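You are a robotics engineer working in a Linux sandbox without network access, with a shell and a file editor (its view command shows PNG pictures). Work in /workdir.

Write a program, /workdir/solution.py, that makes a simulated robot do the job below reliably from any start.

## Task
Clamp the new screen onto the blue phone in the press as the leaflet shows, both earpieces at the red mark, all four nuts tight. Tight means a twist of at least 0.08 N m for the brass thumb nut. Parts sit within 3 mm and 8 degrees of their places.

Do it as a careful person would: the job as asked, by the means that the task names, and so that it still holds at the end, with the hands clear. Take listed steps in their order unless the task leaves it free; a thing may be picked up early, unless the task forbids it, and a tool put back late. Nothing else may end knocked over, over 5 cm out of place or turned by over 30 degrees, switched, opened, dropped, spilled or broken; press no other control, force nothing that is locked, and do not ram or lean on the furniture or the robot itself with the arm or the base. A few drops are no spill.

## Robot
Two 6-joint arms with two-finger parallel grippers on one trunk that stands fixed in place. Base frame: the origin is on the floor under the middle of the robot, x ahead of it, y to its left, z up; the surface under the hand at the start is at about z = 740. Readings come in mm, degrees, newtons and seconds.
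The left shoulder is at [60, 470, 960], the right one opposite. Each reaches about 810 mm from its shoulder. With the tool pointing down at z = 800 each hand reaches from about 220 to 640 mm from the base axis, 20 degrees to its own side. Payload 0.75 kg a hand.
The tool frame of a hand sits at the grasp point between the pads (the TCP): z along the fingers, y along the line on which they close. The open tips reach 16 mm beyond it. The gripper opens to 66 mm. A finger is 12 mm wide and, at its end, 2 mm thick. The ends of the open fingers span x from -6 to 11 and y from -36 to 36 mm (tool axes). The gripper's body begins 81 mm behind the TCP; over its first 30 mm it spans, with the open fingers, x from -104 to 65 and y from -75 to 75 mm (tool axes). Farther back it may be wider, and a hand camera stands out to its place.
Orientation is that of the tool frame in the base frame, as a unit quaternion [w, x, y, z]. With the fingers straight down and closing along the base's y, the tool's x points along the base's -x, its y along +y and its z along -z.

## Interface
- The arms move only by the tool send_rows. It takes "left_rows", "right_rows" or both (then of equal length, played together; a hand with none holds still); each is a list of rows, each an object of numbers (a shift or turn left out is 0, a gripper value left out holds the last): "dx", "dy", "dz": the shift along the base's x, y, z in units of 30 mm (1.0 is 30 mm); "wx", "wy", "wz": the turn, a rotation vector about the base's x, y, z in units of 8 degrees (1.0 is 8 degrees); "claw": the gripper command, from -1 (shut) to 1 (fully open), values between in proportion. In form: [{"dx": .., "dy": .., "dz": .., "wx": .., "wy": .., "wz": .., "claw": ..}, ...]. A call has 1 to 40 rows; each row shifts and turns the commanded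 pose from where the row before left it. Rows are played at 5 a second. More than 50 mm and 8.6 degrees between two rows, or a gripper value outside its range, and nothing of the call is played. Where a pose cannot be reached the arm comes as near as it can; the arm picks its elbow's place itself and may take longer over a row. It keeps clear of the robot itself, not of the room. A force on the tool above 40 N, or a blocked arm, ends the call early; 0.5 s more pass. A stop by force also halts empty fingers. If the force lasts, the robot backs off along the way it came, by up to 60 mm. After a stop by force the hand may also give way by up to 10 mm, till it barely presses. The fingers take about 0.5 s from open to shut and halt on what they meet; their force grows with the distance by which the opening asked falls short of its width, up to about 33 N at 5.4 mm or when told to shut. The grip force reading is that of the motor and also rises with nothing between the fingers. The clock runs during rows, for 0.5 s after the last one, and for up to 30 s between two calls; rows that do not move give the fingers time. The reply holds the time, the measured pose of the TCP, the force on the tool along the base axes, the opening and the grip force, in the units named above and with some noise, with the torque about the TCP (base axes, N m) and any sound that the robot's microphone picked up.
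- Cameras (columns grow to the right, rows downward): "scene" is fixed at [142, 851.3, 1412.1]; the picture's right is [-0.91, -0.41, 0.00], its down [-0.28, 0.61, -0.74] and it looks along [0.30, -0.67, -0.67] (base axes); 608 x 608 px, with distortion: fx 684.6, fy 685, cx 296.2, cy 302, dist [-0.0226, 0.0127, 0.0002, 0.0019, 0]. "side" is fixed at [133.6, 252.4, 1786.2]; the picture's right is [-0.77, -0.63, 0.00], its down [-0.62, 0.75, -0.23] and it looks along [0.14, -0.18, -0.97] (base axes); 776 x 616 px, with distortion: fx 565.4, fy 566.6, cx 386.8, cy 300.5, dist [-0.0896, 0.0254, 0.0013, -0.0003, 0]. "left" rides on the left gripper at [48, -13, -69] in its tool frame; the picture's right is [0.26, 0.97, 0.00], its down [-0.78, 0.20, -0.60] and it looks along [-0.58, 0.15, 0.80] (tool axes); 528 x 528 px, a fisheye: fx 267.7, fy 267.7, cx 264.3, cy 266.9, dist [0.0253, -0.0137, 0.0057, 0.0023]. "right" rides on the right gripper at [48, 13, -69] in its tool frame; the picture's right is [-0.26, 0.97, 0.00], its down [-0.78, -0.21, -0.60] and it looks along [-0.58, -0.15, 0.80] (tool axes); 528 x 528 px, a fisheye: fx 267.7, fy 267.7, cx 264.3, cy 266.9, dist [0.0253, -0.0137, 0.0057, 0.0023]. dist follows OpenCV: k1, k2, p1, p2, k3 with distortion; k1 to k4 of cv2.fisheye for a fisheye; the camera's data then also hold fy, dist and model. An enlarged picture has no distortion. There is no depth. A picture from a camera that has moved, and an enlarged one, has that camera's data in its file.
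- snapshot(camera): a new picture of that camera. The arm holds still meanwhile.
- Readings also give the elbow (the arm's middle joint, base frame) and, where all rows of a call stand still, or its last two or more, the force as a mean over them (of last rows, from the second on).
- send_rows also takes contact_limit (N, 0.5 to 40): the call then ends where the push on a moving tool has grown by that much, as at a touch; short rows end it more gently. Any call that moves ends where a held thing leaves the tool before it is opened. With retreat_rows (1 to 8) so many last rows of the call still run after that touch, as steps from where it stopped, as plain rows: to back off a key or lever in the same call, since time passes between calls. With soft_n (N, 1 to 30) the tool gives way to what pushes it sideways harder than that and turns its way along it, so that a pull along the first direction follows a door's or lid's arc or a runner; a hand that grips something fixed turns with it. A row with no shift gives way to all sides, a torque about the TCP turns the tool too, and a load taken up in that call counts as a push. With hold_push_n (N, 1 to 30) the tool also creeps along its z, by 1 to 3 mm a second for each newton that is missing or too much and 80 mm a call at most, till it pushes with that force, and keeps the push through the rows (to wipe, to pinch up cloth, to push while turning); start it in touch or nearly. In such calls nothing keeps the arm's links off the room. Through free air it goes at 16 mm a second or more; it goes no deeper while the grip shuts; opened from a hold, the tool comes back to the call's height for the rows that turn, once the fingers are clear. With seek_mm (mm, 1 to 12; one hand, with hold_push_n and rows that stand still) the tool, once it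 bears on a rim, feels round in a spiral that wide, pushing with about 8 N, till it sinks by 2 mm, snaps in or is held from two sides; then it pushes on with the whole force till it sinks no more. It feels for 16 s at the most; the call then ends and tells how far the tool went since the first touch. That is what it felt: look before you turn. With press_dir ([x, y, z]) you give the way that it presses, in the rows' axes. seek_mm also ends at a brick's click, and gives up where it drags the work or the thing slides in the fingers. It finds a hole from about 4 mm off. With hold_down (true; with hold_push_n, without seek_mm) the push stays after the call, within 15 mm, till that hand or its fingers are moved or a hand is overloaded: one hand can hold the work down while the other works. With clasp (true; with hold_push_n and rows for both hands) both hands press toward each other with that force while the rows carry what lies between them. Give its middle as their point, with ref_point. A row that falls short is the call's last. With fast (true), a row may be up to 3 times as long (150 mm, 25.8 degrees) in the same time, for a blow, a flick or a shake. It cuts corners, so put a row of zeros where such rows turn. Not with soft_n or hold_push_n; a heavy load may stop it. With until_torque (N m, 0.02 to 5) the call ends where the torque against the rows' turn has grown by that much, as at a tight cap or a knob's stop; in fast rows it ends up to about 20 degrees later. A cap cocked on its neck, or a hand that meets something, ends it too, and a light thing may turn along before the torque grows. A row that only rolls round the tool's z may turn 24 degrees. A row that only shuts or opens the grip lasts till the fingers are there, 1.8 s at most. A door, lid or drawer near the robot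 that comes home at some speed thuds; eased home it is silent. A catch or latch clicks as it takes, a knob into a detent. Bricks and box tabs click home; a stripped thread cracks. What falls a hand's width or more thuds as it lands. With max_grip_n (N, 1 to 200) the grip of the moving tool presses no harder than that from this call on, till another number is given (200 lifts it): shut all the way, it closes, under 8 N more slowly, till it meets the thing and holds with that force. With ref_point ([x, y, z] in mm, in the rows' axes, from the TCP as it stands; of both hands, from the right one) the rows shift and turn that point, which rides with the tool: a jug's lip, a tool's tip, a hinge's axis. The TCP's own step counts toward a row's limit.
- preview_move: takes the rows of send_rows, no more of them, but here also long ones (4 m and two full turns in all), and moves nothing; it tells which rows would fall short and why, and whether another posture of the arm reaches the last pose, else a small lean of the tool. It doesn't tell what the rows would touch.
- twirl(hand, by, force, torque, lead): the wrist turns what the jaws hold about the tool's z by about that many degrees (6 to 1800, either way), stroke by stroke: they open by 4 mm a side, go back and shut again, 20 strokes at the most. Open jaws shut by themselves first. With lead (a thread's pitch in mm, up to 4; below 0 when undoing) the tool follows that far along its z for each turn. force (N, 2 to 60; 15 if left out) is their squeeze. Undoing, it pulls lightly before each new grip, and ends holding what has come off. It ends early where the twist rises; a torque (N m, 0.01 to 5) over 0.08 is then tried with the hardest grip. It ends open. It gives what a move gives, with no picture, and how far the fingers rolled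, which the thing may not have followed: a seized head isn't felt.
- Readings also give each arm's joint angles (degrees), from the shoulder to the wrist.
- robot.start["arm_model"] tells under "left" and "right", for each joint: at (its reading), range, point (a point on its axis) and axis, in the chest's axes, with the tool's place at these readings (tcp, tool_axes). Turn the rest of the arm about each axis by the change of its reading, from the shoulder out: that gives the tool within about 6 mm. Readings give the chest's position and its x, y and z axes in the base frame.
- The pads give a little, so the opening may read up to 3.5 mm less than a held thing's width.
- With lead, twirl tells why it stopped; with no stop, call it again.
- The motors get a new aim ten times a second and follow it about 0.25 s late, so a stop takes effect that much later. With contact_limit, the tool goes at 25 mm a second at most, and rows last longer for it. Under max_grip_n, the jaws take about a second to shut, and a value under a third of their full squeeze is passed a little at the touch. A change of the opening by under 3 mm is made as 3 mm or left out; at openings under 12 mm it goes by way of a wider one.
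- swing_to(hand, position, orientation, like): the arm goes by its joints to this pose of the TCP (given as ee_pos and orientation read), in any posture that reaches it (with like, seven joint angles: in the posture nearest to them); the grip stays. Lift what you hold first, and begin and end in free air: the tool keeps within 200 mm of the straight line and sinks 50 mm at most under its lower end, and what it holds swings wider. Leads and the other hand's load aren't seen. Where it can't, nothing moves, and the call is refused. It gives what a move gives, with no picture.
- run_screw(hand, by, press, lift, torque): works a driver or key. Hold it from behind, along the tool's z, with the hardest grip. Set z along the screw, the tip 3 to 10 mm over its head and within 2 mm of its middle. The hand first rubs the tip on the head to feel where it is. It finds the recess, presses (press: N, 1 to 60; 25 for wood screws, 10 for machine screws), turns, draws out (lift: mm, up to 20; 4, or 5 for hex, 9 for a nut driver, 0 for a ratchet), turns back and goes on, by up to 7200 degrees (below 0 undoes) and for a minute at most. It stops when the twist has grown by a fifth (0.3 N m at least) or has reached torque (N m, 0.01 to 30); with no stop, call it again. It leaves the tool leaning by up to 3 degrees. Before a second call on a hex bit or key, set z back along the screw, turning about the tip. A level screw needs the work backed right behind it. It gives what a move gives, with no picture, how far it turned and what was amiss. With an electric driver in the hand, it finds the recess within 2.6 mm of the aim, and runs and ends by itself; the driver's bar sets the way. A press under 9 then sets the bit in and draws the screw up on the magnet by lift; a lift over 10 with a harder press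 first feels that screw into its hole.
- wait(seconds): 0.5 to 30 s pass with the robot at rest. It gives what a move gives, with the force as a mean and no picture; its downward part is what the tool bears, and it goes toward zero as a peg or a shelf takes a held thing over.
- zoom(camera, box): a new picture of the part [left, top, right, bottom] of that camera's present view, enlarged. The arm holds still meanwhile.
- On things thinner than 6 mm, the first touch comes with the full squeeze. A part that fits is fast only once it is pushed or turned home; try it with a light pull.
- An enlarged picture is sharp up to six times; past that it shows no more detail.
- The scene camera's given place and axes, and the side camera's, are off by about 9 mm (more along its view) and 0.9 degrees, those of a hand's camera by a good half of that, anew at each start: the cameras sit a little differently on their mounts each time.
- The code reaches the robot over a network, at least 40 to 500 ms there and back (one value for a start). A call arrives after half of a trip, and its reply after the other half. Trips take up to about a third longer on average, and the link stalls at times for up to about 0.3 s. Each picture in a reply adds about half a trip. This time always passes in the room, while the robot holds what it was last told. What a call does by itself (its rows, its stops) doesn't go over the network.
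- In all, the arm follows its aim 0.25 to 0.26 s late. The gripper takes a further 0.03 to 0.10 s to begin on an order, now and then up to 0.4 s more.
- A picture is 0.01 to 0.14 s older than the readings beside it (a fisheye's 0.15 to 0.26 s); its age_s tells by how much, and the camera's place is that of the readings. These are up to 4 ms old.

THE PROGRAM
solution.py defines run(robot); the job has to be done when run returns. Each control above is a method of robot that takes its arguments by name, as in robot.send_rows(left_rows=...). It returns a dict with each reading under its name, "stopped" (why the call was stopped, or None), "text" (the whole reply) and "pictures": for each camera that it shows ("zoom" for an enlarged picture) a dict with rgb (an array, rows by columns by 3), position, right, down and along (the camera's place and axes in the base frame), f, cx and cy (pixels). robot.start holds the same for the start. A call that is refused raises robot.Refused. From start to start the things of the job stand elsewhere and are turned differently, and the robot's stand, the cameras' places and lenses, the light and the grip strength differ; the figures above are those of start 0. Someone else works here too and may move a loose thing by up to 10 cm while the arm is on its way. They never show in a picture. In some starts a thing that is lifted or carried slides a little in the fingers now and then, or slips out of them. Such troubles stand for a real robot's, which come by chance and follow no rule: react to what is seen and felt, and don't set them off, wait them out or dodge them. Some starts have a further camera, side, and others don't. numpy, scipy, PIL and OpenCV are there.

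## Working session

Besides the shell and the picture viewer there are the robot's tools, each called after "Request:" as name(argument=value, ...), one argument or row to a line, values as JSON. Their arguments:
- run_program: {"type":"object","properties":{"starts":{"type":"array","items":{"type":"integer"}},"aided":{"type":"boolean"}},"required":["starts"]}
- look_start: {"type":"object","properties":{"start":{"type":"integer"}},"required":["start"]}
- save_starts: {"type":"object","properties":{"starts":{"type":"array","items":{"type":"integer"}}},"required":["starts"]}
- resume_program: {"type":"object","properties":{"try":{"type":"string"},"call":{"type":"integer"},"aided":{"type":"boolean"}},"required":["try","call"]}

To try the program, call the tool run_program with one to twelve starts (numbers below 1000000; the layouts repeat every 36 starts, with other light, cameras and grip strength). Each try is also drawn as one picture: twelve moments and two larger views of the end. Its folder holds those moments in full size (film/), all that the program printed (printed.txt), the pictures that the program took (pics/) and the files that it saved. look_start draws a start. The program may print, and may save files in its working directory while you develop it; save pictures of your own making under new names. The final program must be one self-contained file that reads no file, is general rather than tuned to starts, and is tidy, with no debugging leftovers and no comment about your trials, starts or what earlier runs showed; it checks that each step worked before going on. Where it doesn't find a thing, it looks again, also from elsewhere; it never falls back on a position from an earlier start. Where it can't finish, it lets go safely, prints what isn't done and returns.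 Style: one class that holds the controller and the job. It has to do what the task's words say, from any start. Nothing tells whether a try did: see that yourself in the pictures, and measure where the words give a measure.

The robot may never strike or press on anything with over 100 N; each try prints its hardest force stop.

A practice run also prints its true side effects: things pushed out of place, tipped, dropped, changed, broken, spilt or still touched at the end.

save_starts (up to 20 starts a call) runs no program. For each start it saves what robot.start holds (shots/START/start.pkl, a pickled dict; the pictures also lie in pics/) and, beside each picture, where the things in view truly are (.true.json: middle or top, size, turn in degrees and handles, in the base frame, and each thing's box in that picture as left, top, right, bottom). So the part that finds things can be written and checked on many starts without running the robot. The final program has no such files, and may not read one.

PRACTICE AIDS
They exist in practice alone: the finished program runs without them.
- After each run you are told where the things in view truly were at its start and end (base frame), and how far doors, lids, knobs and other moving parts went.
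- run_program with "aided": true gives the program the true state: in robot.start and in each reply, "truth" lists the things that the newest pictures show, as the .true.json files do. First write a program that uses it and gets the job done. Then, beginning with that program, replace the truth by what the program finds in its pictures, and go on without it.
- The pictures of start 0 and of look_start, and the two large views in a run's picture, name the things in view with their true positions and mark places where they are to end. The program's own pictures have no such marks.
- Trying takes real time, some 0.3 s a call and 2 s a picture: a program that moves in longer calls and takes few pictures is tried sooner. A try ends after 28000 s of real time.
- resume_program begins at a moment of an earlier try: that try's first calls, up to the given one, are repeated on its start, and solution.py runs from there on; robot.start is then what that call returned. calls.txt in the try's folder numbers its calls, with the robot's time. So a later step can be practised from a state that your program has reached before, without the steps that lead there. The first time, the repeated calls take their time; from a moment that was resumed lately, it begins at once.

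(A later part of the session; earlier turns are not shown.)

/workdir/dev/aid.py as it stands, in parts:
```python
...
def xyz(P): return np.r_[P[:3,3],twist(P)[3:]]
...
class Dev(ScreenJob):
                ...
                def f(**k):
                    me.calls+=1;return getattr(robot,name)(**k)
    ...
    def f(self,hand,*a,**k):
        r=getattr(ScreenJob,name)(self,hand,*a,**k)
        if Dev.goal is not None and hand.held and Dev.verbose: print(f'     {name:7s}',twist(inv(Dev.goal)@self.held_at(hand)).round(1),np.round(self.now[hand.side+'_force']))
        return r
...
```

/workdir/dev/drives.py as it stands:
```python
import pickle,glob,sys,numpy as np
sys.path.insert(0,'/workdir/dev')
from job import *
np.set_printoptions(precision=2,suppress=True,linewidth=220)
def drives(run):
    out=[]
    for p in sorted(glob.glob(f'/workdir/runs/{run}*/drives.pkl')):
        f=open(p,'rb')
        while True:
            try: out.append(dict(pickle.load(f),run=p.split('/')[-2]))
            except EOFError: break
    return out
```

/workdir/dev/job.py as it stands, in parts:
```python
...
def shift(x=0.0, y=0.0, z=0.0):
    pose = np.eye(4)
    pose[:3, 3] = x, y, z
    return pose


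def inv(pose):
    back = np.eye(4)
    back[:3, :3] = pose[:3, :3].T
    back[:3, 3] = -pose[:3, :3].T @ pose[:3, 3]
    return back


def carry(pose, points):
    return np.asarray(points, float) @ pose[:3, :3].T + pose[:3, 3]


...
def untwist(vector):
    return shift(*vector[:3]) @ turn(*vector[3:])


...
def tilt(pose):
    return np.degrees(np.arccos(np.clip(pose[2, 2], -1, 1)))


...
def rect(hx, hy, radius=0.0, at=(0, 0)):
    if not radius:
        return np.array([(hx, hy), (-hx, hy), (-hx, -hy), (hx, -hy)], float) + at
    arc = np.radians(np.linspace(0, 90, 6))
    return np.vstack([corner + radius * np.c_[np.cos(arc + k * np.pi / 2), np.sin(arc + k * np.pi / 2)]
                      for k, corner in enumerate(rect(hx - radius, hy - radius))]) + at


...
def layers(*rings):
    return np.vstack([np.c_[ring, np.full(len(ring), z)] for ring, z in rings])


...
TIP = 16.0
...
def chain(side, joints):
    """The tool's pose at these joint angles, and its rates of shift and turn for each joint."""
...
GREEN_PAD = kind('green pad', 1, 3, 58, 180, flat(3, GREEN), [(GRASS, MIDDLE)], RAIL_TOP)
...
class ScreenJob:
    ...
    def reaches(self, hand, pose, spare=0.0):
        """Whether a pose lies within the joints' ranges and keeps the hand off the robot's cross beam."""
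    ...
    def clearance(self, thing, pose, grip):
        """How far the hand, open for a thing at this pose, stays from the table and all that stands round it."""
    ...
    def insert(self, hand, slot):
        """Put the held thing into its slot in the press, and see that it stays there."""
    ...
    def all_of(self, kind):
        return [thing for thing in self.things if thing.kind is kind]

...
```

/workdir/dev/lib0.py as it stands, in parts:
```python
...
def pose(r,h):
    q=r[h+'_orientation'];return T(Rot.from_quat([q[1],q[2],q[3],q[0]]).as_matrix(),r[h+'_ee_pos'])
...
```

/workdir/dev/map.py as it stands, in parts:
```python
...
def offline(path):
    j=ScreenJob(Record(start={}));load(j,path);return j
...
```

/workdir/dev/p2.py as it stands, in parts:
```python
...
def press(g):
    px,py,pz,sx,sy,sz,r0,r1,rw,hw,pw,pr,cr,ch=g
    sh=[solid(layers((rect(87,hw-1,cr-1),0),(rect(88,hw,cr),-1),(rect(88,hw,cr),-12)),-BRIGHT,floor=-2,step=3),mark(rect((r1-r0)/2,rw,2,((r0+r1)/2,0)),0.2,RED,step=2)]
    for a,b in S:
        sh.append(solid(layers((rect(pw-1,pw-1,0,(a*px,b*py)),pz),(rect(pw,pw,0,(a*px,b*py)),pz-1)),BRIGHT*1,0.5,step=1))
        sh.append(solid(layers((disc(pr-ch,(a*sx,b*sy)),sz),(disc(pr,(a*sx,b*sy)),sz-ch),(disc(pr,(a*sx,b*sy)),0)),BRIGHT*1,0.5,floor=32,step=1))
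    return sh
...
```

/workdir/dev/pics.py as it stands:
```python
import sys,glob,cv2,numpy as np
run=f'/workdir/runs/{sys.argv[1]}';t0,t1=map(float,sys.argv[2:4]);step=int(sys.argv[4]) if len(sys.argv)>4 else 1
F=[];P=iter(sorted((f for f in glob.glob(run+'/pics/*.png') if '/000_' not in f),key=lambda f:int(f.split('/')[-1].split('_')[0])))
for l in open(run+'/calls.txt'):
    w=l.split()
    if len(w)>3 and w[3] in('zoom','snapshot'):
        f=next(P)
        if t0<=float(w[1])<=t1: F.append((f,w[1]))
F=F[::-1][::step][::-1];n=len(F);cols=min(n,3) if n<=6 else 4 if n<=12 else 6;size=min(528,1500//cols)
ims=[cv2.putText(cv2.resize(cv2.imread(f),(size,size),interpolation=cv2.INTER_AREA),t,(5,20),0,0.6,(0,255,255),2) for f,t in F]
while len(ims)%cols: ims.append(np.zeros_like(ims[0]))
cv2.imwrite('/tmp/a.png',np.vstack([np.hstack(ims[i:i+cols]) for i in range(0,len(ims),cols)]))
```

View /tmp/b.png

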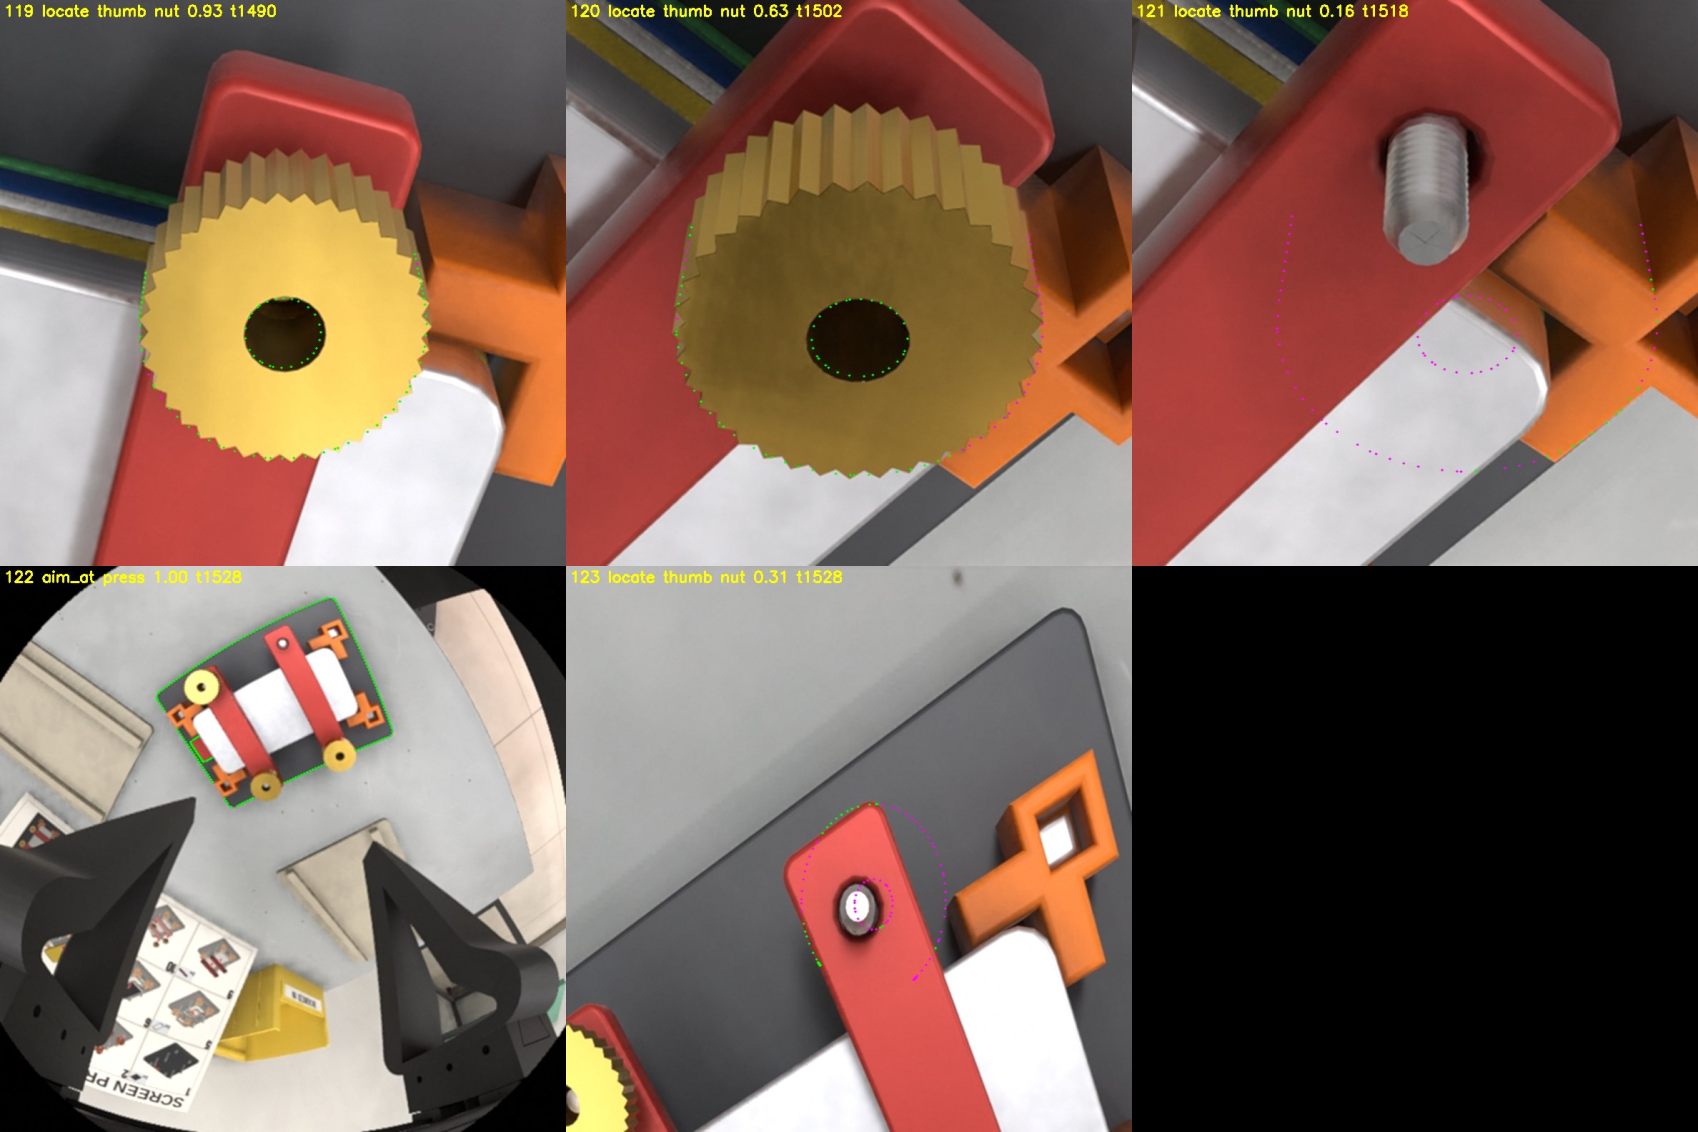

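```bash
cd /workdir; cat > /tmp/d1.py <<'E'
import sys;sys.path.insert(0,'/workdir/dev')
from drives import *
for d in drives(sys.argv[1]):
    if float(sys.argv[2])<d['t']<float(sys.argv[3]):
        B,G,A=(chain(d['side'],d[k])[0]@shift(z=TIP) for k in('before','goal','after'))
        print('%.1f'%d['t'],[w for w in d['who'] if w!='go'][:2],'before',B[:3,3].round(1),'goal',G[:3,3].round(1),'after',A[:3,3].round(1),'q',d['after'].round(1),'aim-q',(d['aim']-d['after']).round(1))
E
python3 /tmp/d1.py 055_start112 1485 1522 | cut -c1-250; echo; python3 /tmp/d1.py 055_start112 1335 1365 | cut -c1-250;  awk '$2>1495 && $2<1521' runs/055_start112/calls.txt | cut -c1-100; grep -n -A16 'slot \[-30. -44.  48' runs/055_start112/printed.txt | cut -c1-160
```

```text
1490.4 ['travel', 'straddle'] before [437.5  49.  852.7] goal [354.1 -19.1 846.9] after [357.7 -17.1 848.4] q [ 57.3  51.1  46.3   3.3  82.  132.5] aim-q [ 0.4 -1.4 -0.3  0.1 -0.2  0.5]
1493.5 ['straddle', 'tighten'] before [357.4 -17.  848.5] goal [354.4 -18.9 822.3] after [355.8 -17.7 822.8] q [ 57.4  52.3  48.8   3.6  78.3 131.9] aim-q [ 0.5 -0.6 -0.  -0.  -0.2 -0.2]
1494.8 ['straddle', 'tighten'] before [355.8 -17.7 822.8] goal [354.6 -18.8 807.3] after [355.  -17.8 807.5] q [ 57.5  53.2  50.1   3.6  76.2 131.8] aim-q [ 0.4 -0.5 -0.3 -0.3 -0.1  0.5]
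1495.9 ['settle', 'f'] before [355.  -17.8 807.5] goal [354.3 -18.3 807.6] after [352.  -17.2 803.2] q [ 57.5  53.7  49.9   4.1  76.6 131.9] aim-q [ 0.4 -1.  -0.1 -0.  -0.5  0.4]
1497.2 ['settle', 'f'] before [352.  -17.2 803.2] goal [354.7 -18.8 807.4] after [352.6 -18.6 805.6] q [ 57.6  53.5  50.    4.2  76.3 131.9] aim-q [ 0.4 -2.4 -0.2 -0.5 -0.3  0.4]
1498.4 ['settle', 'f'] before [352.6 -18.6 805.6] goal [354.6 -18.8 807.4] after [353.2 -17.9 807. ] q [ 57.6  53.3  50.    3.9  76.4 131.9] aim-q [ 0.4 -2.3 -0.2 -0.3 -0.5  0.4]
1499.5 ['settle', 'f'] before [353.2 -17.9 807. ] goal [354.1 -19.2 807. ] after [354.5 -19.7 807.6] q [ 57.6  53.2  50.1   3.8  75.8 131.9] aim-q [ 0.4 -2.2 -0.3 -0.3 -0.   0.4]
1511.8 ['relax', 'run_down'] before [355.3 -22.5 815.8] goal [355.3 -22.5 815.8] after [354.7 -22.  816.4] q [  57.8   52.6   49.6    3.5   76.3 -159.7] aim-q [-0.  -1.4 -0.4  0.1 -0.3  0. ]
1514.2 ['settle', 'f'] before [355.6 -22.8 816.3] goal [354.4 -21.  807.7] after [354.  -20.9 808.1] q [  57.8   53.4   49.6    3.6   76.1 -159.7] aim-q [ 0.  -0.6 -0.4  0.  -0.1  0. ]
1519.2 ['relax', 'get_clear'] before [352.6 -19.4 801.6] goal [352.6 -19.4 801.6] after [352.6 -19.5 802.7] q [ 57.7  53.9  49.7   3.8  76.1 159.4] aim-q [-0.  -1.4 -0.3  0.1 -0.2 -0.3]

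1335.6 ['travel', 'straddle'] before [380.5  66.1 858. ] goal [437.8  47.3 846.8] after [437.7  45.3 848.4] q [ 47.1  49.9  48.6   3.4  80.6 122.1] aim-q [-0.1 -1.4 -0.3  0.   0.2  0.2]
1338.6 ['straddle', 'tighten'] before [437.5  45.6 848.4] goal [437.9  46.7 822.8] after [437.5  46.5 823.1] q [ 47.1  51.5  50.3   3.2  77.7 125.3] aim-q [-0.3 -0.7  0.2  0.  -0.4  0. ]
1339.9 ['straddle', 'tighten'] before [437.5  46.5 823.1] goal [438.   46.7 807.8] after [437.3  46.  807.5] q [ 47.1  52.5  51.5   3.4  75.5 124.9] aim-q [-0.3 -0.8  0.2  0.2 -0.2 -0.3]
1342.6 ['settle', 'f'] before [436.6  46.6 803.8] goal [437.3  45.8 807.8] after [436.3  46.3 808.4] q [ 47.   52.1  52.    3.7  75.3 124.9] aim-q [-0.3 -2.4 -0.4 -0.  -0.  -0.3]
1345.6 ['settle', 'f'] before [437.   46.1 809.4] goal [438.4  46.7 807.7] after [438.6  46.4 806.6] q [ 47.   52.2  52.2   3.2  74.5 159.9] aim-q [-0.3 -0.7 -0.6 -0.2  0.3  0.1]
1354.5 ['relax', 'run_down'] before [438.9  47.4 804.6] goal [438.9  47.4 804.6] after [438.8  47.4 804.6] q [  47.    52.5   52.1    3.1   74.7 -159.3] aim-q [-0.  -1.5 -0.5  0.1  0.  -0.1]
1357.0 ['settle', 'f'] before [439.4  47.3 804.2] goal [440.   46.6 807.6] after [438.5  47.8 806.5] q [  47.    52.2   52.3    3.1   74.8 -159.3] aim-q [-0.  -2.5 -0.6  0.1 -0.1 -0.1]
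1362.4 ['settle', 'f'] before [440.   45.5 813.5] goal [438.8  46.8 807. ] after [438.6  46.3 805.2] q [ 47.   52.5  51.9   3.3  74.7 159.8] aim-q [-0.  -0.8 -0.3 -0.1 -0.   0.2]
1363.7 ['settle', 'f'] before [438.6  46.3 805.2] goal [438.4  46.5 807.1] after [439.   46.6 808.2] q [ 47.   52.3  51.8   3.2  75.  159.8] aim-q [-0.  -2.3 -0.2  0.  -0.1  0.2]
885 1495.9 s send_rows
886 1497.2 s send_rows
887 1498.4 s send_rows
888 1499.5 s send_rows
889 1500.8 s send_rows
890 1502.0 s send_rows
891 1502.2 s zoom
892 1503.9 s send_rows
893 1510.6 s send_rows
894 1511.8 s send_rows
895 1513.1 s send_rows
896 1514.2 s send_rows
897 1517.8 s send_rows
898 1518.0 s zoom
899 1519.2 s send_rows
900 1520.6 s send_rows
215:== t1111 thumb nut R tilt0 (3, 90, 0, 0) cost 10 from [ 436. -245.  740.    0.] slot [-30. -44.  48.   0.]
216-  [89] t1118 locate thumb  0.99/89 [-1.1 -0.1  1.2 -0.   0.  -0.6]
217-   shut 22.3 33.2
218-  [90] t1129 check_hold thumb  0.94/63 [-0.6 -0.4 -1.3 -0.  -0.  -1.4]
219-  [91] t1134 check_hold thumb  0.94/63 [-0.2 -0.3  0.4 -0.   0.1 -1.6]
220-  [92] t1134 aim_at press 0.78/58 [ 0.4 -0.2  0.1 -0.1 -0.  -0. ]
221-     settle  [ 0.2  0.6  7.   0.4 -0.1 -0.1] [-3. -5.  2.]
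222-     lower   [-0.4 -0.5 -0.  -0.1  0.  -0. ] [ -6. -10.   5.]
223-     wiggle  [-0.3 -0.5 -0.1 -0.1  0.  -0. ] [ -7. -10.   6.]
224-  [93] t1154 check_hold thumb  0.97/66 [-0.  -0.4 -0.1  0.1  0.1 -0.4]
225-  [94] t1159 locate thumb  0.92/83 [-0.5 -0.8  0.3  0.   0.  -0.5]
226-SAVED c674 t 1158.6 call 674
227-== t1159 thumb nut R tilt0 (3, 90, 0, 0) cost 47 from [ 342. -360.  740.   -0.] to [285. -60.   0.]
228-  [95] t1169 locate thumb  0.98/88 [-0.2 -0.   1.1  0.   0.  -5.2]
229-   shut 22.3 33.2
230-  [96] t1178 check_hold thumb  0.91/61 [-0.5  0.1 -0.5 -0.1 -0.1  1. ]
231-SAVED c693 t 1193.5 call 693
```

```bash
cd /workdir; python3 dev/pics.py 055_start115 756 790
```

```text
(no output)
```

View /tmp/a.png

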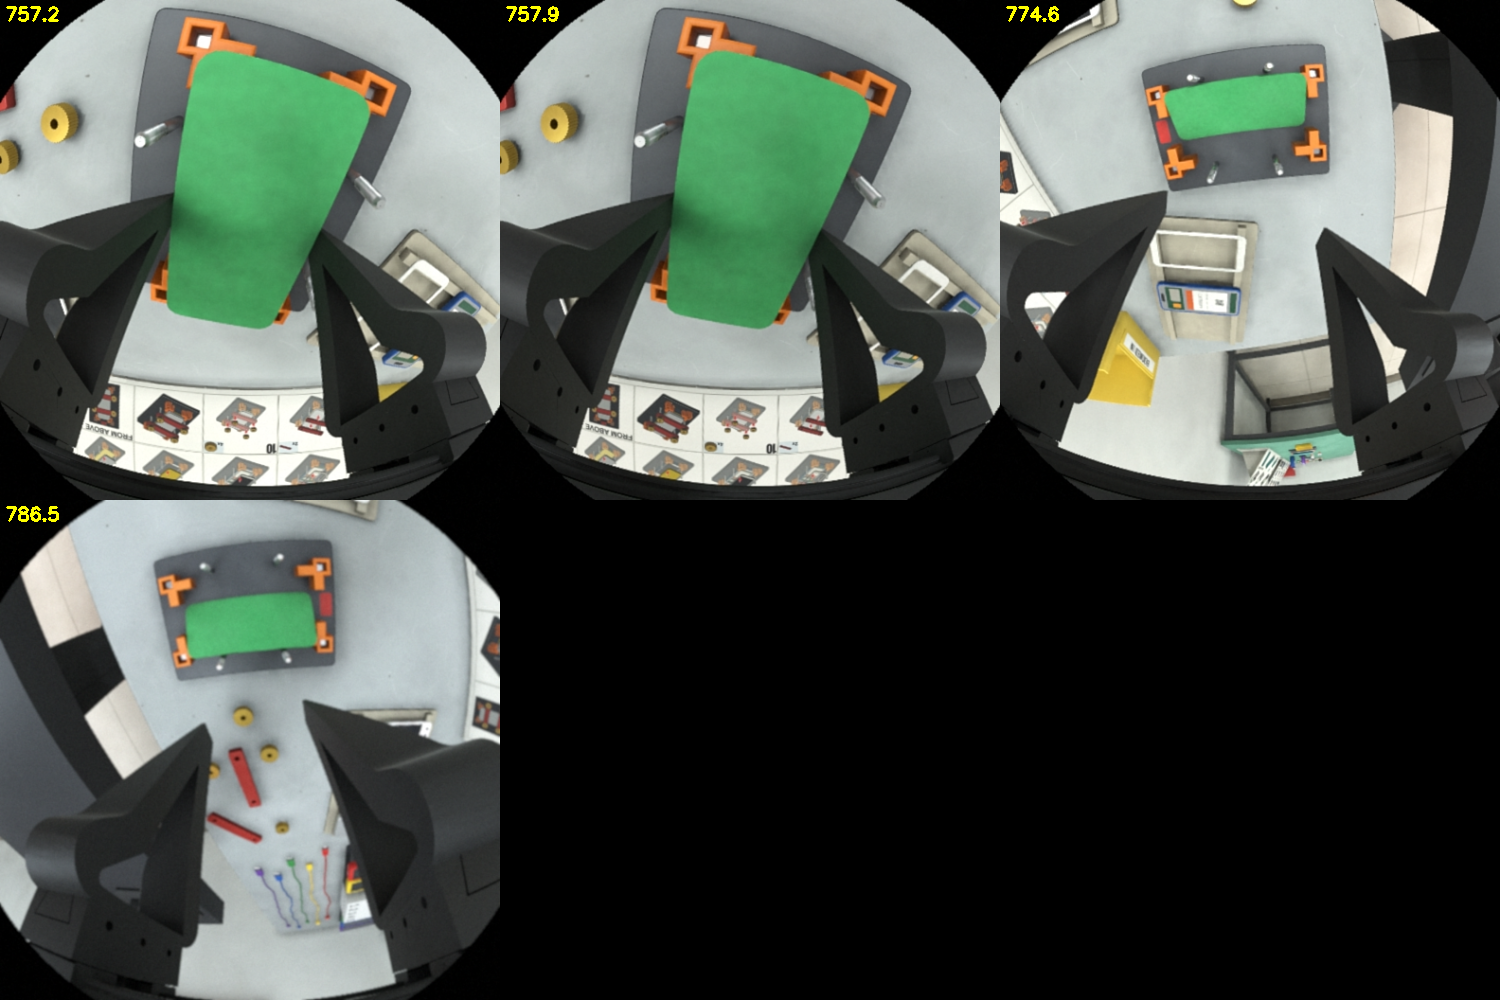

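```bash
cd /workdir; cat > /tmp/d2.py <<'E'
import sys;sys.path.insert(0,'/workdir/dev')
from drives import *
rows=[]
for run in('051','054','055'):
    D=drives(run);first=False
    for a,b in zip(D,D[1:]):
        w=[x for x in b['who'] if x!='go']
        if w[:2]==['straddle','tighten']: first=True
        if w[:2]==['relax','run_down']:
            up=lambda q:(chain(b['side'],q)[0]@shift(z=TIP))[:3,3]
            m=up(b['before'])-up(a['after'])
            bias=(a['aim']-a['after'])[1]-(b['aim']-b['after'])[1]
            rows.append((first,bias,*m,b['run'],b['t']));first=False
R=np.array([r[:5] for r in rows])
for f in(1,0):
    for lo,hi in((-9,-0.5),(-0.5,0),(0,0.5),(0.5,9)):
        s=R[(R[:,0]==f)&(R[:,1]>lo)&(R[:,1]<=hi)]
        if len(s): print('first' if f else 'later',lo,hi,len(s),'dz',np.percentile(s[:,4],[0,10,50,90,100]),'dxy',np.percentile(np.hypot(s[:,2],s[:,3]),[50,90,100]))
for r in rows:
    if r[0] and r[4]>2: print(np.round(r[1:5],1),r[5],r[6])
E
python3 /tmp/d2.py
cat > /tmp/d3.py <<'E'
import sys,glob;sys.path.insert(0,'/workdir/dev')
from map import *
p=max(glob.glob('/workdir/runs/055_start115/c*.pkl'),key=lambda f:int(f.split('/c')[-1][:-4]));print(p)
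j=offline(p);pad=j.all_of(GREEN_PAD)[0];pad.pose=untwist(np.array([407,-0.3,768,2.7,42.3,166.7]))
print(xyz(j.press.pose),xyz(inv(j.press.pose)@pad.pose),tilt(pad.pose),carry(inv(j.press.pose)@pad.pose,layers((rect(61.5,29),0))))
for h in j.hands:
  for g in GREEN_PAD.grips:
    if abs(g.lean)<8 and abs(g.point[0])<10:
        print(h.side,g.style,g.point.round(),[j.reaches(h,shift(z=z)@pad.pose@g.pose,5) for z in(0,50)],round(j.clearance(pad,pad.pose,g.pose),1))
E
python3 /tmp/d3.py; cat dev/drop.py
```

```text
first -9 -0.5 73 dz [-0.69 -0.5  -0.    1.58  8.2 ] dxy [1.12 1.97 3.22]
first -0.5 0 6 dz [-0.59 -0.55  0.    0.35  0.4 ] dxy [1.78 2.17 2.23]
first 0 0.5 3 dz [-1.29 -1.17 -0.69 -0.69 -0.69] dxy [1.11 1.58 1.7 ]
first 0.5 9 41 dz [-4.3  -2.69 -1.2  -0.89 -0.6 ] dxy [1.14 2.06 2.71]
later -9 -0.5 198 dz [-0.99 -0.48  0.1   1.14  3.01] dxy [1.08 2.01 7.87]
later -0.5 0 53 dz [-2.31 -0.9  -0.39  0.01  1.11] dxy [0.59 1.52 2.61]
later 0 0.5 139 dz [-1.99 -0.89 -0.49 -0.01  0.99] dxy [0.81 1.81 3.71]
later 0.5 9 240 dz [-3.29 -2.19 -1.29 -0.9  -0.19] dxy [0.99 1.86 6.77]
[-1.2  2.2 -1.   2.9] 051_start44 1486.8
[-0.6 -1.1  1.2  2.5] 051_start7 1628.0
[-0.6 -0.5  1.8  2.9] 054_start78 1708.2
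[-0.8  0.8 -2.9  8.2] 055_start112 1511.8
[-1.1  0.5  0.7  2.5] 055_start114 1769.8
[-1.   2.5 -0.5  2.2] 055_start120 2150.8
/workdir/runs/055_start115/c354.pkl
[408.76  12.49 753.7    0.     0.    -8.23] [  0.09 -12.91  14.3   -0.36  44.24 174.46] 28.461182308047412 [[-61.45 -38.45  27.88]
 [ 61.55 -38.37  28.36]
 [ 61.62  12.62   0.72]
 [-61.37  12.54   0.24]]
left (0, 0, -7, 0) [0. 0. 0.] [True, True] -2.5
left (0, 180, -7, 0) [-0.  0.  0.] [True, True] -2.6
left (-6.5, 0, -7, 0) [0. 0. 0.] [True, True] -2.1
left (-6.5, 180, -7, 0) [-0.  0.  0.] [True, True] -2.1
left (0, 0, -7, 0) [5. 0. 0.] [True, True] 0.1
left (0, 180, -7, 0) [-5.  0.  0.] [True, True] -0.0
left (-6.5, 0, -7, 0) [5. 0. 0.] [True, True] -1.7
left (-6.5, 180, -7, 0) [-5.  0.  0.] [True, True] -1.8
left (0, 0, 0, 0) [0. 0. 0.] [True, True] -1.0
left (0, 180, 0, 0) [-0.  0.  0.] [True, True] -0.8
left (-6.5, 0, 0, 0) [0. 0. 0.] [True, True] -2.8
left (-6.5, 180, 0, 0) [-0.  0.  0.] [True, True] -2.7
left (0, 0, 0, 0) [-2.  0.  0.] [True, True] 0.4
left (0, 180, 0, 0) [2. 0. 0.] [True, True] 0.5
left (-6.5, 0, 0, 0) [-2.  0.  0.] [True, True] -1.4
left (-6.5, 180, 0, 0) [2. 0. 0.] [True, True] -1.3
left (0, 0, 7, 0) [0. 0. 0.] [True, True] -2.7
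left (0, 180, 7, 0) [-0.  0.  0.] [True, True] -2.6
left (-6.5, 0, 7, 0) [0. 0. 0.] [True, True] -2.5
left (-6.5, 180, 7, 0) [-0.  0.  0.] [True, True] -2.4
left (0, 0, 7, 0) [-8.  0.  0.] [True, True] -0.8
left (0, 180, 7, 0) [8. 0. 0.] [True, True] -0.7
left (-6.5, 0, 7, 0) [-8.  0.  0.] [True, True] -2.7
left (-6.5, 180, 7, 0) [8. 0. 0.] [True, True] -2.6
right (0, 0, -7, 0) [0. 0. 0.] [False, False] -2.5
right (0, 180, -7, 0) [-0.  0.  0.] [False, False] -2.6
right (-6.5, 0, -7, 0) [0. 0. 0.] [False, False] -2.1
right (-6.5, 180, -7, 0) [-0.  0.  0.] [False, False] -2.1
right (0, 0, -7, 0) [5. 0. 0.] [False, False] 0.1
right (0, 180, -7, 0) [-5.  0.  0.] [False, False] -0.0
right (-6.5, 0, -7, 0) [5. 0. 0.] [False, False] -1.7
right (-6.5, 180, -7, 0) [-5.  0.  0.] [False, False] -1.8
right (0, 0, 0, 0) [0. 0. 0.] [False, False] -1.0
right (0, 180, 0, 0) [-0.  0.  0.] [False, False] -0.8
right (-6.5, 0, 0, 0) [0. 0. 0.] [False, False] -2.8
right (-6.5, 180, 0, 0) [-0.  0.  0.] [False, False] -2.7
right (0, 0, 0, 0) [-2.  0.  0.] [False, False] 0.4
right (0, 180, 0, 0) [2. 0. 0.] [False, False] 0.5
right (-6.5, 0, 0, 0) [-2.  0.  0.] [False, False] -1.4
right (-6.5, 180, 0, 0) [2. 0. 0.] [False, False] -1.3
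right (0, 0, 7, 0) [0. 0. 0.] [False, False] -2.7
right (0, 180, 7, 0) [-0.  0.  0.] [False, False] -2.6
right (-6.5, 0, 7, 0) [0. 0. 0.] [False, False] -2.5
right (-6.5, 180, 7, 0) [-0.  0.  0.] [False, False] -2.4
right (0, 0, 7, 0) [-8.  0.  0.] [False, False] -0.8
right (0, 180, 7, 0) [8. 0. 0.] [False, False] -0.7
right (-6.5, 0, 7, 0) [-8.  0.  0.] [False, False] -2.7
right (-6.5, 180, 7, 0) [8. 0. 0.] [False, False] -2.6
import sys; sys.path.insert(0,'/workdir/dev')
from aid import *
def run(robot):
    j=Dev(robot);rng=np.random.default_rng(int(abs(robot.start['left_ee_pos'][0])*10))
    try:
        for h in j.hands: j.sync(h)
        for h in reversed(j.hands): j.call_on(h);j.study_press(h,6)
        j.find_parts()
        for i,kind in enumerate([NUT,STOP,NUT,BAR,STOP,NUT,NUT,STOP]):
            opts=[(t,c) for t in j.all_of(kind) if not tumbled(kind,t.pose) for c in [j.holds(t,t.pose,j.upright(kind),True)] if c]
            if not opts: continue
            thing,c=opts[rng.integers(len(opts))];hand,grip=min(c,key=c.get)
            def drop():
                j.pick(hand,thing,grip)
                for _ in range(300):
                    a=rng.uniform(0,0.7) if i<6 else 1;spot=(1-a)*thing.pose[:2,3]+a*j.press.pose[:2,3]+rng.uniform(-30,30,2)
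                    tool=level(*spot,TABLE+(rng.uniform(55,110) if a<0.3 else 115),rng.uniform(0,360))@turn(y=rng.uniform(0,35))@DOWN
                    if j.reaches(hand,tool,5) and j.reaches(hand,shift(z=50)@tool,5): break
                j.travel(hand,tool);j.set_jaws(hand,WIDEST);print(f"== t{j.now['time_s']:.0f} DROP",kind.name,'at',tool[:3,3].round());raise Trouble('dropped')
            try:
                j.attempt(hand,thing,drop)
                for _ in range(6):
                    T=[t for t in j.things if tumbled(t.kind,t.pose)]
                    if not T: break
                    moves=j.rightings(T[0],np.False_) or j.make_room(T[0],j.upright(kind))
                    if not moves: print('NO RIGHTING');j.keep('');j.things.remove(T[0]);kind.count-=1;break
                    j.make(min(moves,key=lambda m:m.cost))
            except Trouble as e:
                print('LOST',e)
                for k in j.missing(): k.count=len(j.all_of(k))
    except Exception:
        import traceback;traceback.print_exc(file=sys.stdout)
    print('END t',j.now['time_s'],'calls',j.calls,'cpu',round(time.process_time()))
    print('\n'*3000)
```

```bash
cd /workdir; cat > /tmp/d4.py <<'E'
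import glob,re,numpy as np
for f in sorted(glob.glob('/workdir/runs/0[45][0-9]_*/printed.txt')):
    r=f.split('/')[-2]
    if r[:3] not in('049','051','054','055'): continue
    blocks=open(f).read().split('\n== ')
    for b in blocks[1:]:
        L=b.split('\n');head=L[0][:44]
        if 'pull' in head or 'tighten' in head: continue
        ch=[(l.split()[1],np.array(re.findall(r'\[([^\[\]]*)\]$',l)[0].split(),float)) for l in L if 'check_hold' in l and float(l.split('/')[0].split()[-1])>0.5]
        big=[(t,v) for t,v in ch[:2] if np.abs(v[:3]).max()>3.2]
        left=[l for l in L if 'left the tool' in l or 'has slipped' in l]
        if big or left: print(r,head,'|',big[0][1][[0,2,4]] if big else '-','| n',len(ch),'|','OUT' if left else 'ok', 'aim' if 'aim_at' in b.split('left the tool')[0] and left else '')
E
python3 /tmp/d4.py
```

```text
049_start10 t469 green pad L x-2 (-6.5, 0, 0, 0) cost 26 | [ 0.  -3.6  0.4] | n 3 | ok 
049_start12 t235 corner stop L x4 (7, 180, 0, 0) cost 13 | - | n 1 | OUT 
049_start12 t296 corner stop L x4 (7, 180, 0, 0) cost 13 | [-1.6  4.1  5.6] | n 4 | ok 
049_start16 t815 pressure plate L x-0 (0.5, 180, -7, 0)  | [-0.1  4.1  4.4] | n 5 | ok 
049_start16 t1827 thumb nut L x-2 (3, 60, 0, 0) cost 14  | - | n 1 | OUT 
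049_start16 t1950 thumb nut L x-0 (3, 90, 0, 0) cost 10  | - | n 1 | OUT 
049_start16 t2018 thumb nut L x-0 (3, 90, 0, 0) cost 10  | - | n 1 | OUT 
049_start16 t2084 thumb nut L x-0 (3, 90, 0, 0) cost 10  | - | n 1 | OUT 
049_start5 t432 corner stop L x4 (7, 180, 0, 0) cost 13 | [-0.3 -3.7  1.9] | n 3 | ok 
049_start5 t687 phone L x-2 (-1.5, 0, 0, 0) cost 35 fro | - | n 0 | OUT 
049_start6 t813 screen R x1 (0, 180, 0, 0) cost 47 from | - | n 1 | OUT 
049_start9 t805 yellow pad L x-9 (0, 180, -14, 0) cost  | [-0.2 -0.8  1. ] | n 3 | ok 
051_start14 t725 green pad L x2 (-6.5, 180, 0, 0) cost 2 | [-1.2 -0.   0.1] | n 3 | ok 
051_start15 t704 bezel L x-1 (-6.5, 0, 0, 0) cost 14 fro | [ 0.  -4.6  0.4] | n 3 | ok 
051_start36 t1101 thumb nut L x0 (3, 270, 0, 0) cost 12  | - | n 0 | OUT 
051_start39 t584 corner stop L x7 (7, 90, 14, 0) cost 68 | [ 0.1 -3.3 -0.3] | n 3 | ok 
051_start39 t767 bezel L x1 (-6.5, 180, 0, 0) cost 18 fr | [-0.3 -0.1  0. ] | n 3 | ok 
051_start39 t1310 thumb nut L x0 (3, 270, 0, 0) cost 10  | - | n 1 | OUT 
051_start42 t942 bezel L x17 (-6.5, 0, -21, 0) cost 86 f | - | n 12 | OUT aim
051_start42 t1120 bezel L x1 (0, 180, 0, 0) cost 55 from | [-0.8  0.2  0.1] | n 4 | ok 
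051_start44 t965 clamp bar R x0 (2, 0, 0, 0) cost 18 fro | [ 0.8  0.3 -0.9] | n 3 | ok 
051_start45 t670 screen R x10 (-6.5, 0, -14, 0) cost 55  | - | n 1 | OUT 
051_start45 t854 clamp bar R x0 (2, 0, 0, 0) cost 24 fro | - | n 0 | OUT 
051_start52 t431 corner stop L x4 (7, 180, 0, 0) cost 13 | - | n 0 | OUT 
051_start52 t931 clamp bar L x0 (2, 0, 0, 0) cost 17 fro | - | n 1 | OUT 
051_start52 t1108 thumb nut R x-0 (3, 90, 0, 0) cost 44  | - | n 2 | OUT 
051_start52 t1148 thumb nut L x0 (3, 270, 0, 0) cost 18  | [ 0.3 -4.5  0.1] | n 4 | ok 
051_start7 t398 corner stop L x4 (7, 180, 0, 0) cost 13 | [ 0.7 -3.7  1.2] | n 3 | ok 
054_start39 t1543 thumb nut L tilt0 (3, 270, 0, 0) cost  | - | n 0 | OUT 
054_start39 t2315 thumb nut L tilt0 (3, 270, 0, 0) cost  | [-0.1 -3.9  0.1] | n 3 | ok 
054_start39 t2364 thumb nut R tilt0 (3, 60, -21, 0) cost | - | n 0 | OUT 
054_start52 t743 green pad L tilt0 (-6.5, 0, 0, 0) cost  | [ 0.2 -0.2  0. ] | n 3 | ok 
054_start73 t854 screen R tilt0 (-6.5, 180, 0, 0) cost 3 | [ 2.8  6.2 -0.7] | n 3 | ok 
054_start82 t958 thumb nut L tilt0 (3, 270, 0, 0) cost 1 | [ 0.1 -3.4  0.1] | n 7 | ok 
054_start83 t572 phone L tilt0 (-1.5, 0, 0, 0) cost 26 f | - | n 0 | OUT 
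054_start83 t640 bezel L tilt0 (-6.5, 0, 0, 0) cost 14 f | [ 0.  -6.3  0.6] | n 3 | ok 
054_start83 t1004 thumb nut L tilt0 (3, 330, 0, 0) cost  | - | n 1 | OUT 
054_start86 t994 phone L tilt0 (-1.5, 0, 0, 0) cost 26 f | [-0.1 -5.8  0.5] | n 3 | ok 
054_start86 t1181 screen R tilt0 (0, 180, 0, 0) cost 45  | - | n 1 | OUT 
054_start86 t1706 thumb nut R tilt0 (3, 90, -14, 0) cost | - | n 1 | OUT 
054_start86 t1842 thumb nut R tilt90 (6, np.float64(120. | [13.2 -3.2  1.1] | n 3 | ok 
054_start86 t2103 thumb nut L tilt0 (3, 270, 0, 0) cost  | - | n 0 | OUT 
054_start89 t578 corner stop L tilt0 (7, 180, 0, 0) cost | [ 0.3 -3.5  2. ] | n 3 | ok 
054_start89 t786 phone L tilt0 (-1.5, 0, 0, 0) cost 26 f | [-0.1 -3.6  0.8] | n 3 | ok 
054_start89 t1123 yellow pad L tilt0 (0, 180, -21, 0) co | [-3.3 -1.3  0.1] | n 3 | ok 
055_start110 t625 corner stop R tilt0 (7, 270, -7, 0) cos | [ 2.2  2.4 -5. ] | n 5 | ok 
055_start112 t579 corner stop L tilt0 (7, 0, 7, 0) cost 2 | [ 0.7 -3.5  2.3] | n 3 | ok 
055_start114 t1223 clamp bar R tilt0 (2, 0, 7, 0) cost 35 | [ 0.6  0.5 -0.4] | n 3 | ok 
055_start114 t1316 thumb nut R tilt0 (3, 90, 0, 0) cost 1 | [-0.  -3.7 -0.2] | n 3 | ok 
055_start114 t1505 thumb nut L tilt0 (3, 270, 0, 0) cost  | - | n 0 | OUT 
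055_start115 t725 green pad L tilt0 (-6.5, 180, 0, 0) cos | [ 0.1 -4.6 -1.4] | n 2 | OUT aim
055_start117 t958 yellow pad R tilt0 (-3.5, 180, -7, 0) c | [-0.3 -4.6  2.2] | n 3 | ok 
055_start117 t1092 clamp bar R tilt0 (2, 0, 0, 0) cost 17 | - | n 0 | OUT 
055_start120 t236 corner stop L tilt0 (7, 180, 0, 0) cost | [-5.  -0.6  9.1] | n 6 | ok 
055_start123 t595 corner stop L tilt0 (7, 0, -21, 0) cost | [ 3.3  3.4 -0.7] | n 1 | ok 
```

```bash
cd /workdir; sed -n '/t2493 pull/,$p' runs/055_start111/printed.txt | grep -v '^$' | cut -c1-260; grep -n -B3 -A12 't2159 tighten' runs/055_start111/printed.txt | cut -c1-200;  grep -A22 't1062 thumb' runs/055_start120/printed.txt | cut -c1-160; grep -A3 't2591 pull' runs/055_start117/printed.txt | cut -c1-300;  grep -A3 't2227 pull' runs/055_start109/printed.txt | cut -c1-300; python3 dev/pics.py 055_start111 2493 2582
```

```text
== t2493 pull left [475.69  84.8    3.38] -> [540.65  85.33   4.4 ]
   forces -28,18,-1 -25,15,1 -26,12,2 -23,9,1 -24,9,-4 -26,10,-9 -32,16,-2 -33,20,6 -28,20,9 -22,15,8 -19,13,8 -29,20,7 -16,10,10 -7,0,-1 -17,5,0 0,-10,1 -20,5,-1 -21,1,-3 -16,-2,-5 -10,0,-14 -33,19,-6 0,-1,12
   pulled [80.5 18.3  6.3 -0.5 -2.5  2.6] 19.5 t2520
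   sight False [475.69  84.8    3.38]
   sight False [475.69  84.8    3.38]
   sight False [475.69  84.8    3.38]
   sight False [475.69  84.8    3.38]
   sight False [475.69  84.8    3.38]
   sight False [475.69  84.8    3.38]
the left camera does not find the press; looking again
   sight False [475.69  84.8    3.38]
   sight False [475.69  84.8    3.38]
   sight False [475.69  84.8    3.38]
   sight True [568.32 109.68   7.44]
The screen is clamped onto the phone, and all four nuts are tight.
END t 2581.9 calls 1695 cpu 200 rss 168
386-   steps 5/9.6 4/2.8 3/1.1 9/4.0 3/9.4 11/9.9 11/0.3 9/0.4 6/1.7 8/8.8 8/0.4 9/8.5 9/0.8 3/1.2 5/7.5 5/9.4 2/4.1 6/7.2 3/2.1 1/0.7 8/8.4 14/2.6 17/0.2 19/0.5 27/2.2 14/4.7 15/3.4 11/5.0
387-   wrench True friction 0.09 wound 117 22.7
388-SAVED c1379 t 2159.4 call 1379
389:== t2159 tighten left [30. 44. 48.]
390-  [153] t2169 locate thumb  0.99/90 [ 0.1 -0.4  1.2 -0.   0.  -5.2]
391-  [154] t2187 locate thumb  0.98/89 [ 1.  -0.2 -0.2 -0.1 -0.1 -0.9]
392-   shut 22.7 22.8
393-   spin 47.1 wound 160 seen z 49.0 22.7
394-  [155] t2205 locate thumb  0.99/90 [-0.7  0.5 -0.3 -0.  -0.1 -0.3]
395-   shut 22.6 22.8
396-   spin 46.2 wound 160 seen z 48.7 22.6
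397-  [156] t2222 locate thumb  1.00/89 [-0.1 -0.3 -1.1 -0.1 -0.1  0.2]
398-   shut 22.6 23.1
399-   spin 45.3 wound 160 seen z 47.6 22.6
400-  [157] t2243 locate thumb  0.98/89 [ 0.5 -0.  -1.2 -0.  -0.1  0.9]
401-   shut 22.6 22.9
== t1062 thumb nut L tilt0 (3, 0, 0, 0) cost 13 from [255. -75. 740.   0.] slot [30. 44. 48.  0.]
  [93] t1078 locate thumb  0.94/85 [-1.2  0.6 -0.4  0.1 -0.  -0.1]
   shut 22.7 23.8
  [94] t1087 check_hold thumb  0.87/47 [ 0.7  1.3 -1.4 -0.2  0.3  0.5]
  [95] t1093 check_hold thumb  0.86/47 [-0.9 -0.2  0.9 -0.1 -0.  -0.3]
  [96] t1093 aim_at press 0.94/91 [ 0.8  0.2 -0.1  0.5 -0.1 -0.1]
     settle  [-0.3 -0.4  6.8 -0.4  0.1  0.1] [ 6. -6. -5.]
     lower   [-1.  -0.3  0.5 -0.3  0.4  0.2] [-2.  2.  7.]
     wiggle  [-0.9 -0.3  0.5 -0.1  0.5  0.2] [-10.  11.   6.]
  [97] t1107 check_hold thumb  0.88/49 [-0.7 -0.3  1.  -0.  -0.   0.3]
     settle  [-0.1 -0.2  7.  -0.  -0.1  0.1] [ 1. -2.  3.]
     lower   [-0.7 -0.1  2.1 -0.1  0.   0. ] [-6.  6.  5.]
     wiggle  [-0.  -0.3  1.   0.   0.1  0. ] [-10.  12.   5.]
     wiggle  [ 0.1 -0.2  0.9  0.2  0.   0.1] [-11.  12.   8.]
  [98] t1121 check_hold thumb  0.88/49 [-1.7  0.   0.7 -0.  -0.   0.2]
     settle  [-0.4 -0.   7.2 -0.  -0.1  4.7] [ 3. -3. -5.]
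     lower   [-1.3 -0.5  2.   0.   0.1  4.6] [ 1. -1.  7.]
     wiggle  [-0.9 -0.5  1.7  0.3  0.1  4.8] [ 7. -8. 11.]
  [99] t1136 check_hold thumb  0.89/60 [-1.1 -0.1  0.5 -0.2  0.1 -0.1]
     settle  [-0.2  0.1  6.5  0.   0.1  0. ] [-2.  2.  4.]
     lower   [-0.7 -0.4  3.1  0.1  0.1 -0.1] [-5.  6.  6.]
     wiggle  [ 0.  -0.4  2.   0.2  0.1 -0. ] [-3.  4.  8.]
  [100] t1146 check_hold thumb  0.88/60 [-1.7 -0.1  0.2 -0.1 -0.   0. ]
== t2591 pull left [419.38  72.87  12.4 ] -> [479.72  96.53  14.79]
   forces -24,13,-2 -26,12,-2 -27,12,-2 -16,-1,-2 -26,8,-4 -5,-16,-3 -3,-17,-2 -12,-5,-8 -23,10,-12 -32,20,-3
the left arm was stopped: stopped in row 3 (left hand): the force on the tool passed its limit at 40 N (the readings are from after the stop); the commanded pose is now the measured one; looking again
   sight True [462.65 101.49  16.17]
== t2227 pull left [ 354.85   58.14 -179.37] -> [ 419.85   58.22 -179.52]
   forces -27,20,0 -21,13,0 -17,7,0 -19,7,1 -20,7,-11 -20,11,-13 -25,23,-5 1,0,2 -24,26,0 -10,16,0 -23,29,-2 -24,28,-1 -24,23,7 -22,21,6 -30,25,11 -20,16,8 -23,19,8 -21,16,8 2,-7,7
the left arm was stopped: stopped in row 3 (left hand): the force on the tool passed its limit at 40 N (the readings are from after the stop); the commanded pose is now the measured one; looking again
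   sight True [401.26  60.78 179.85]
```

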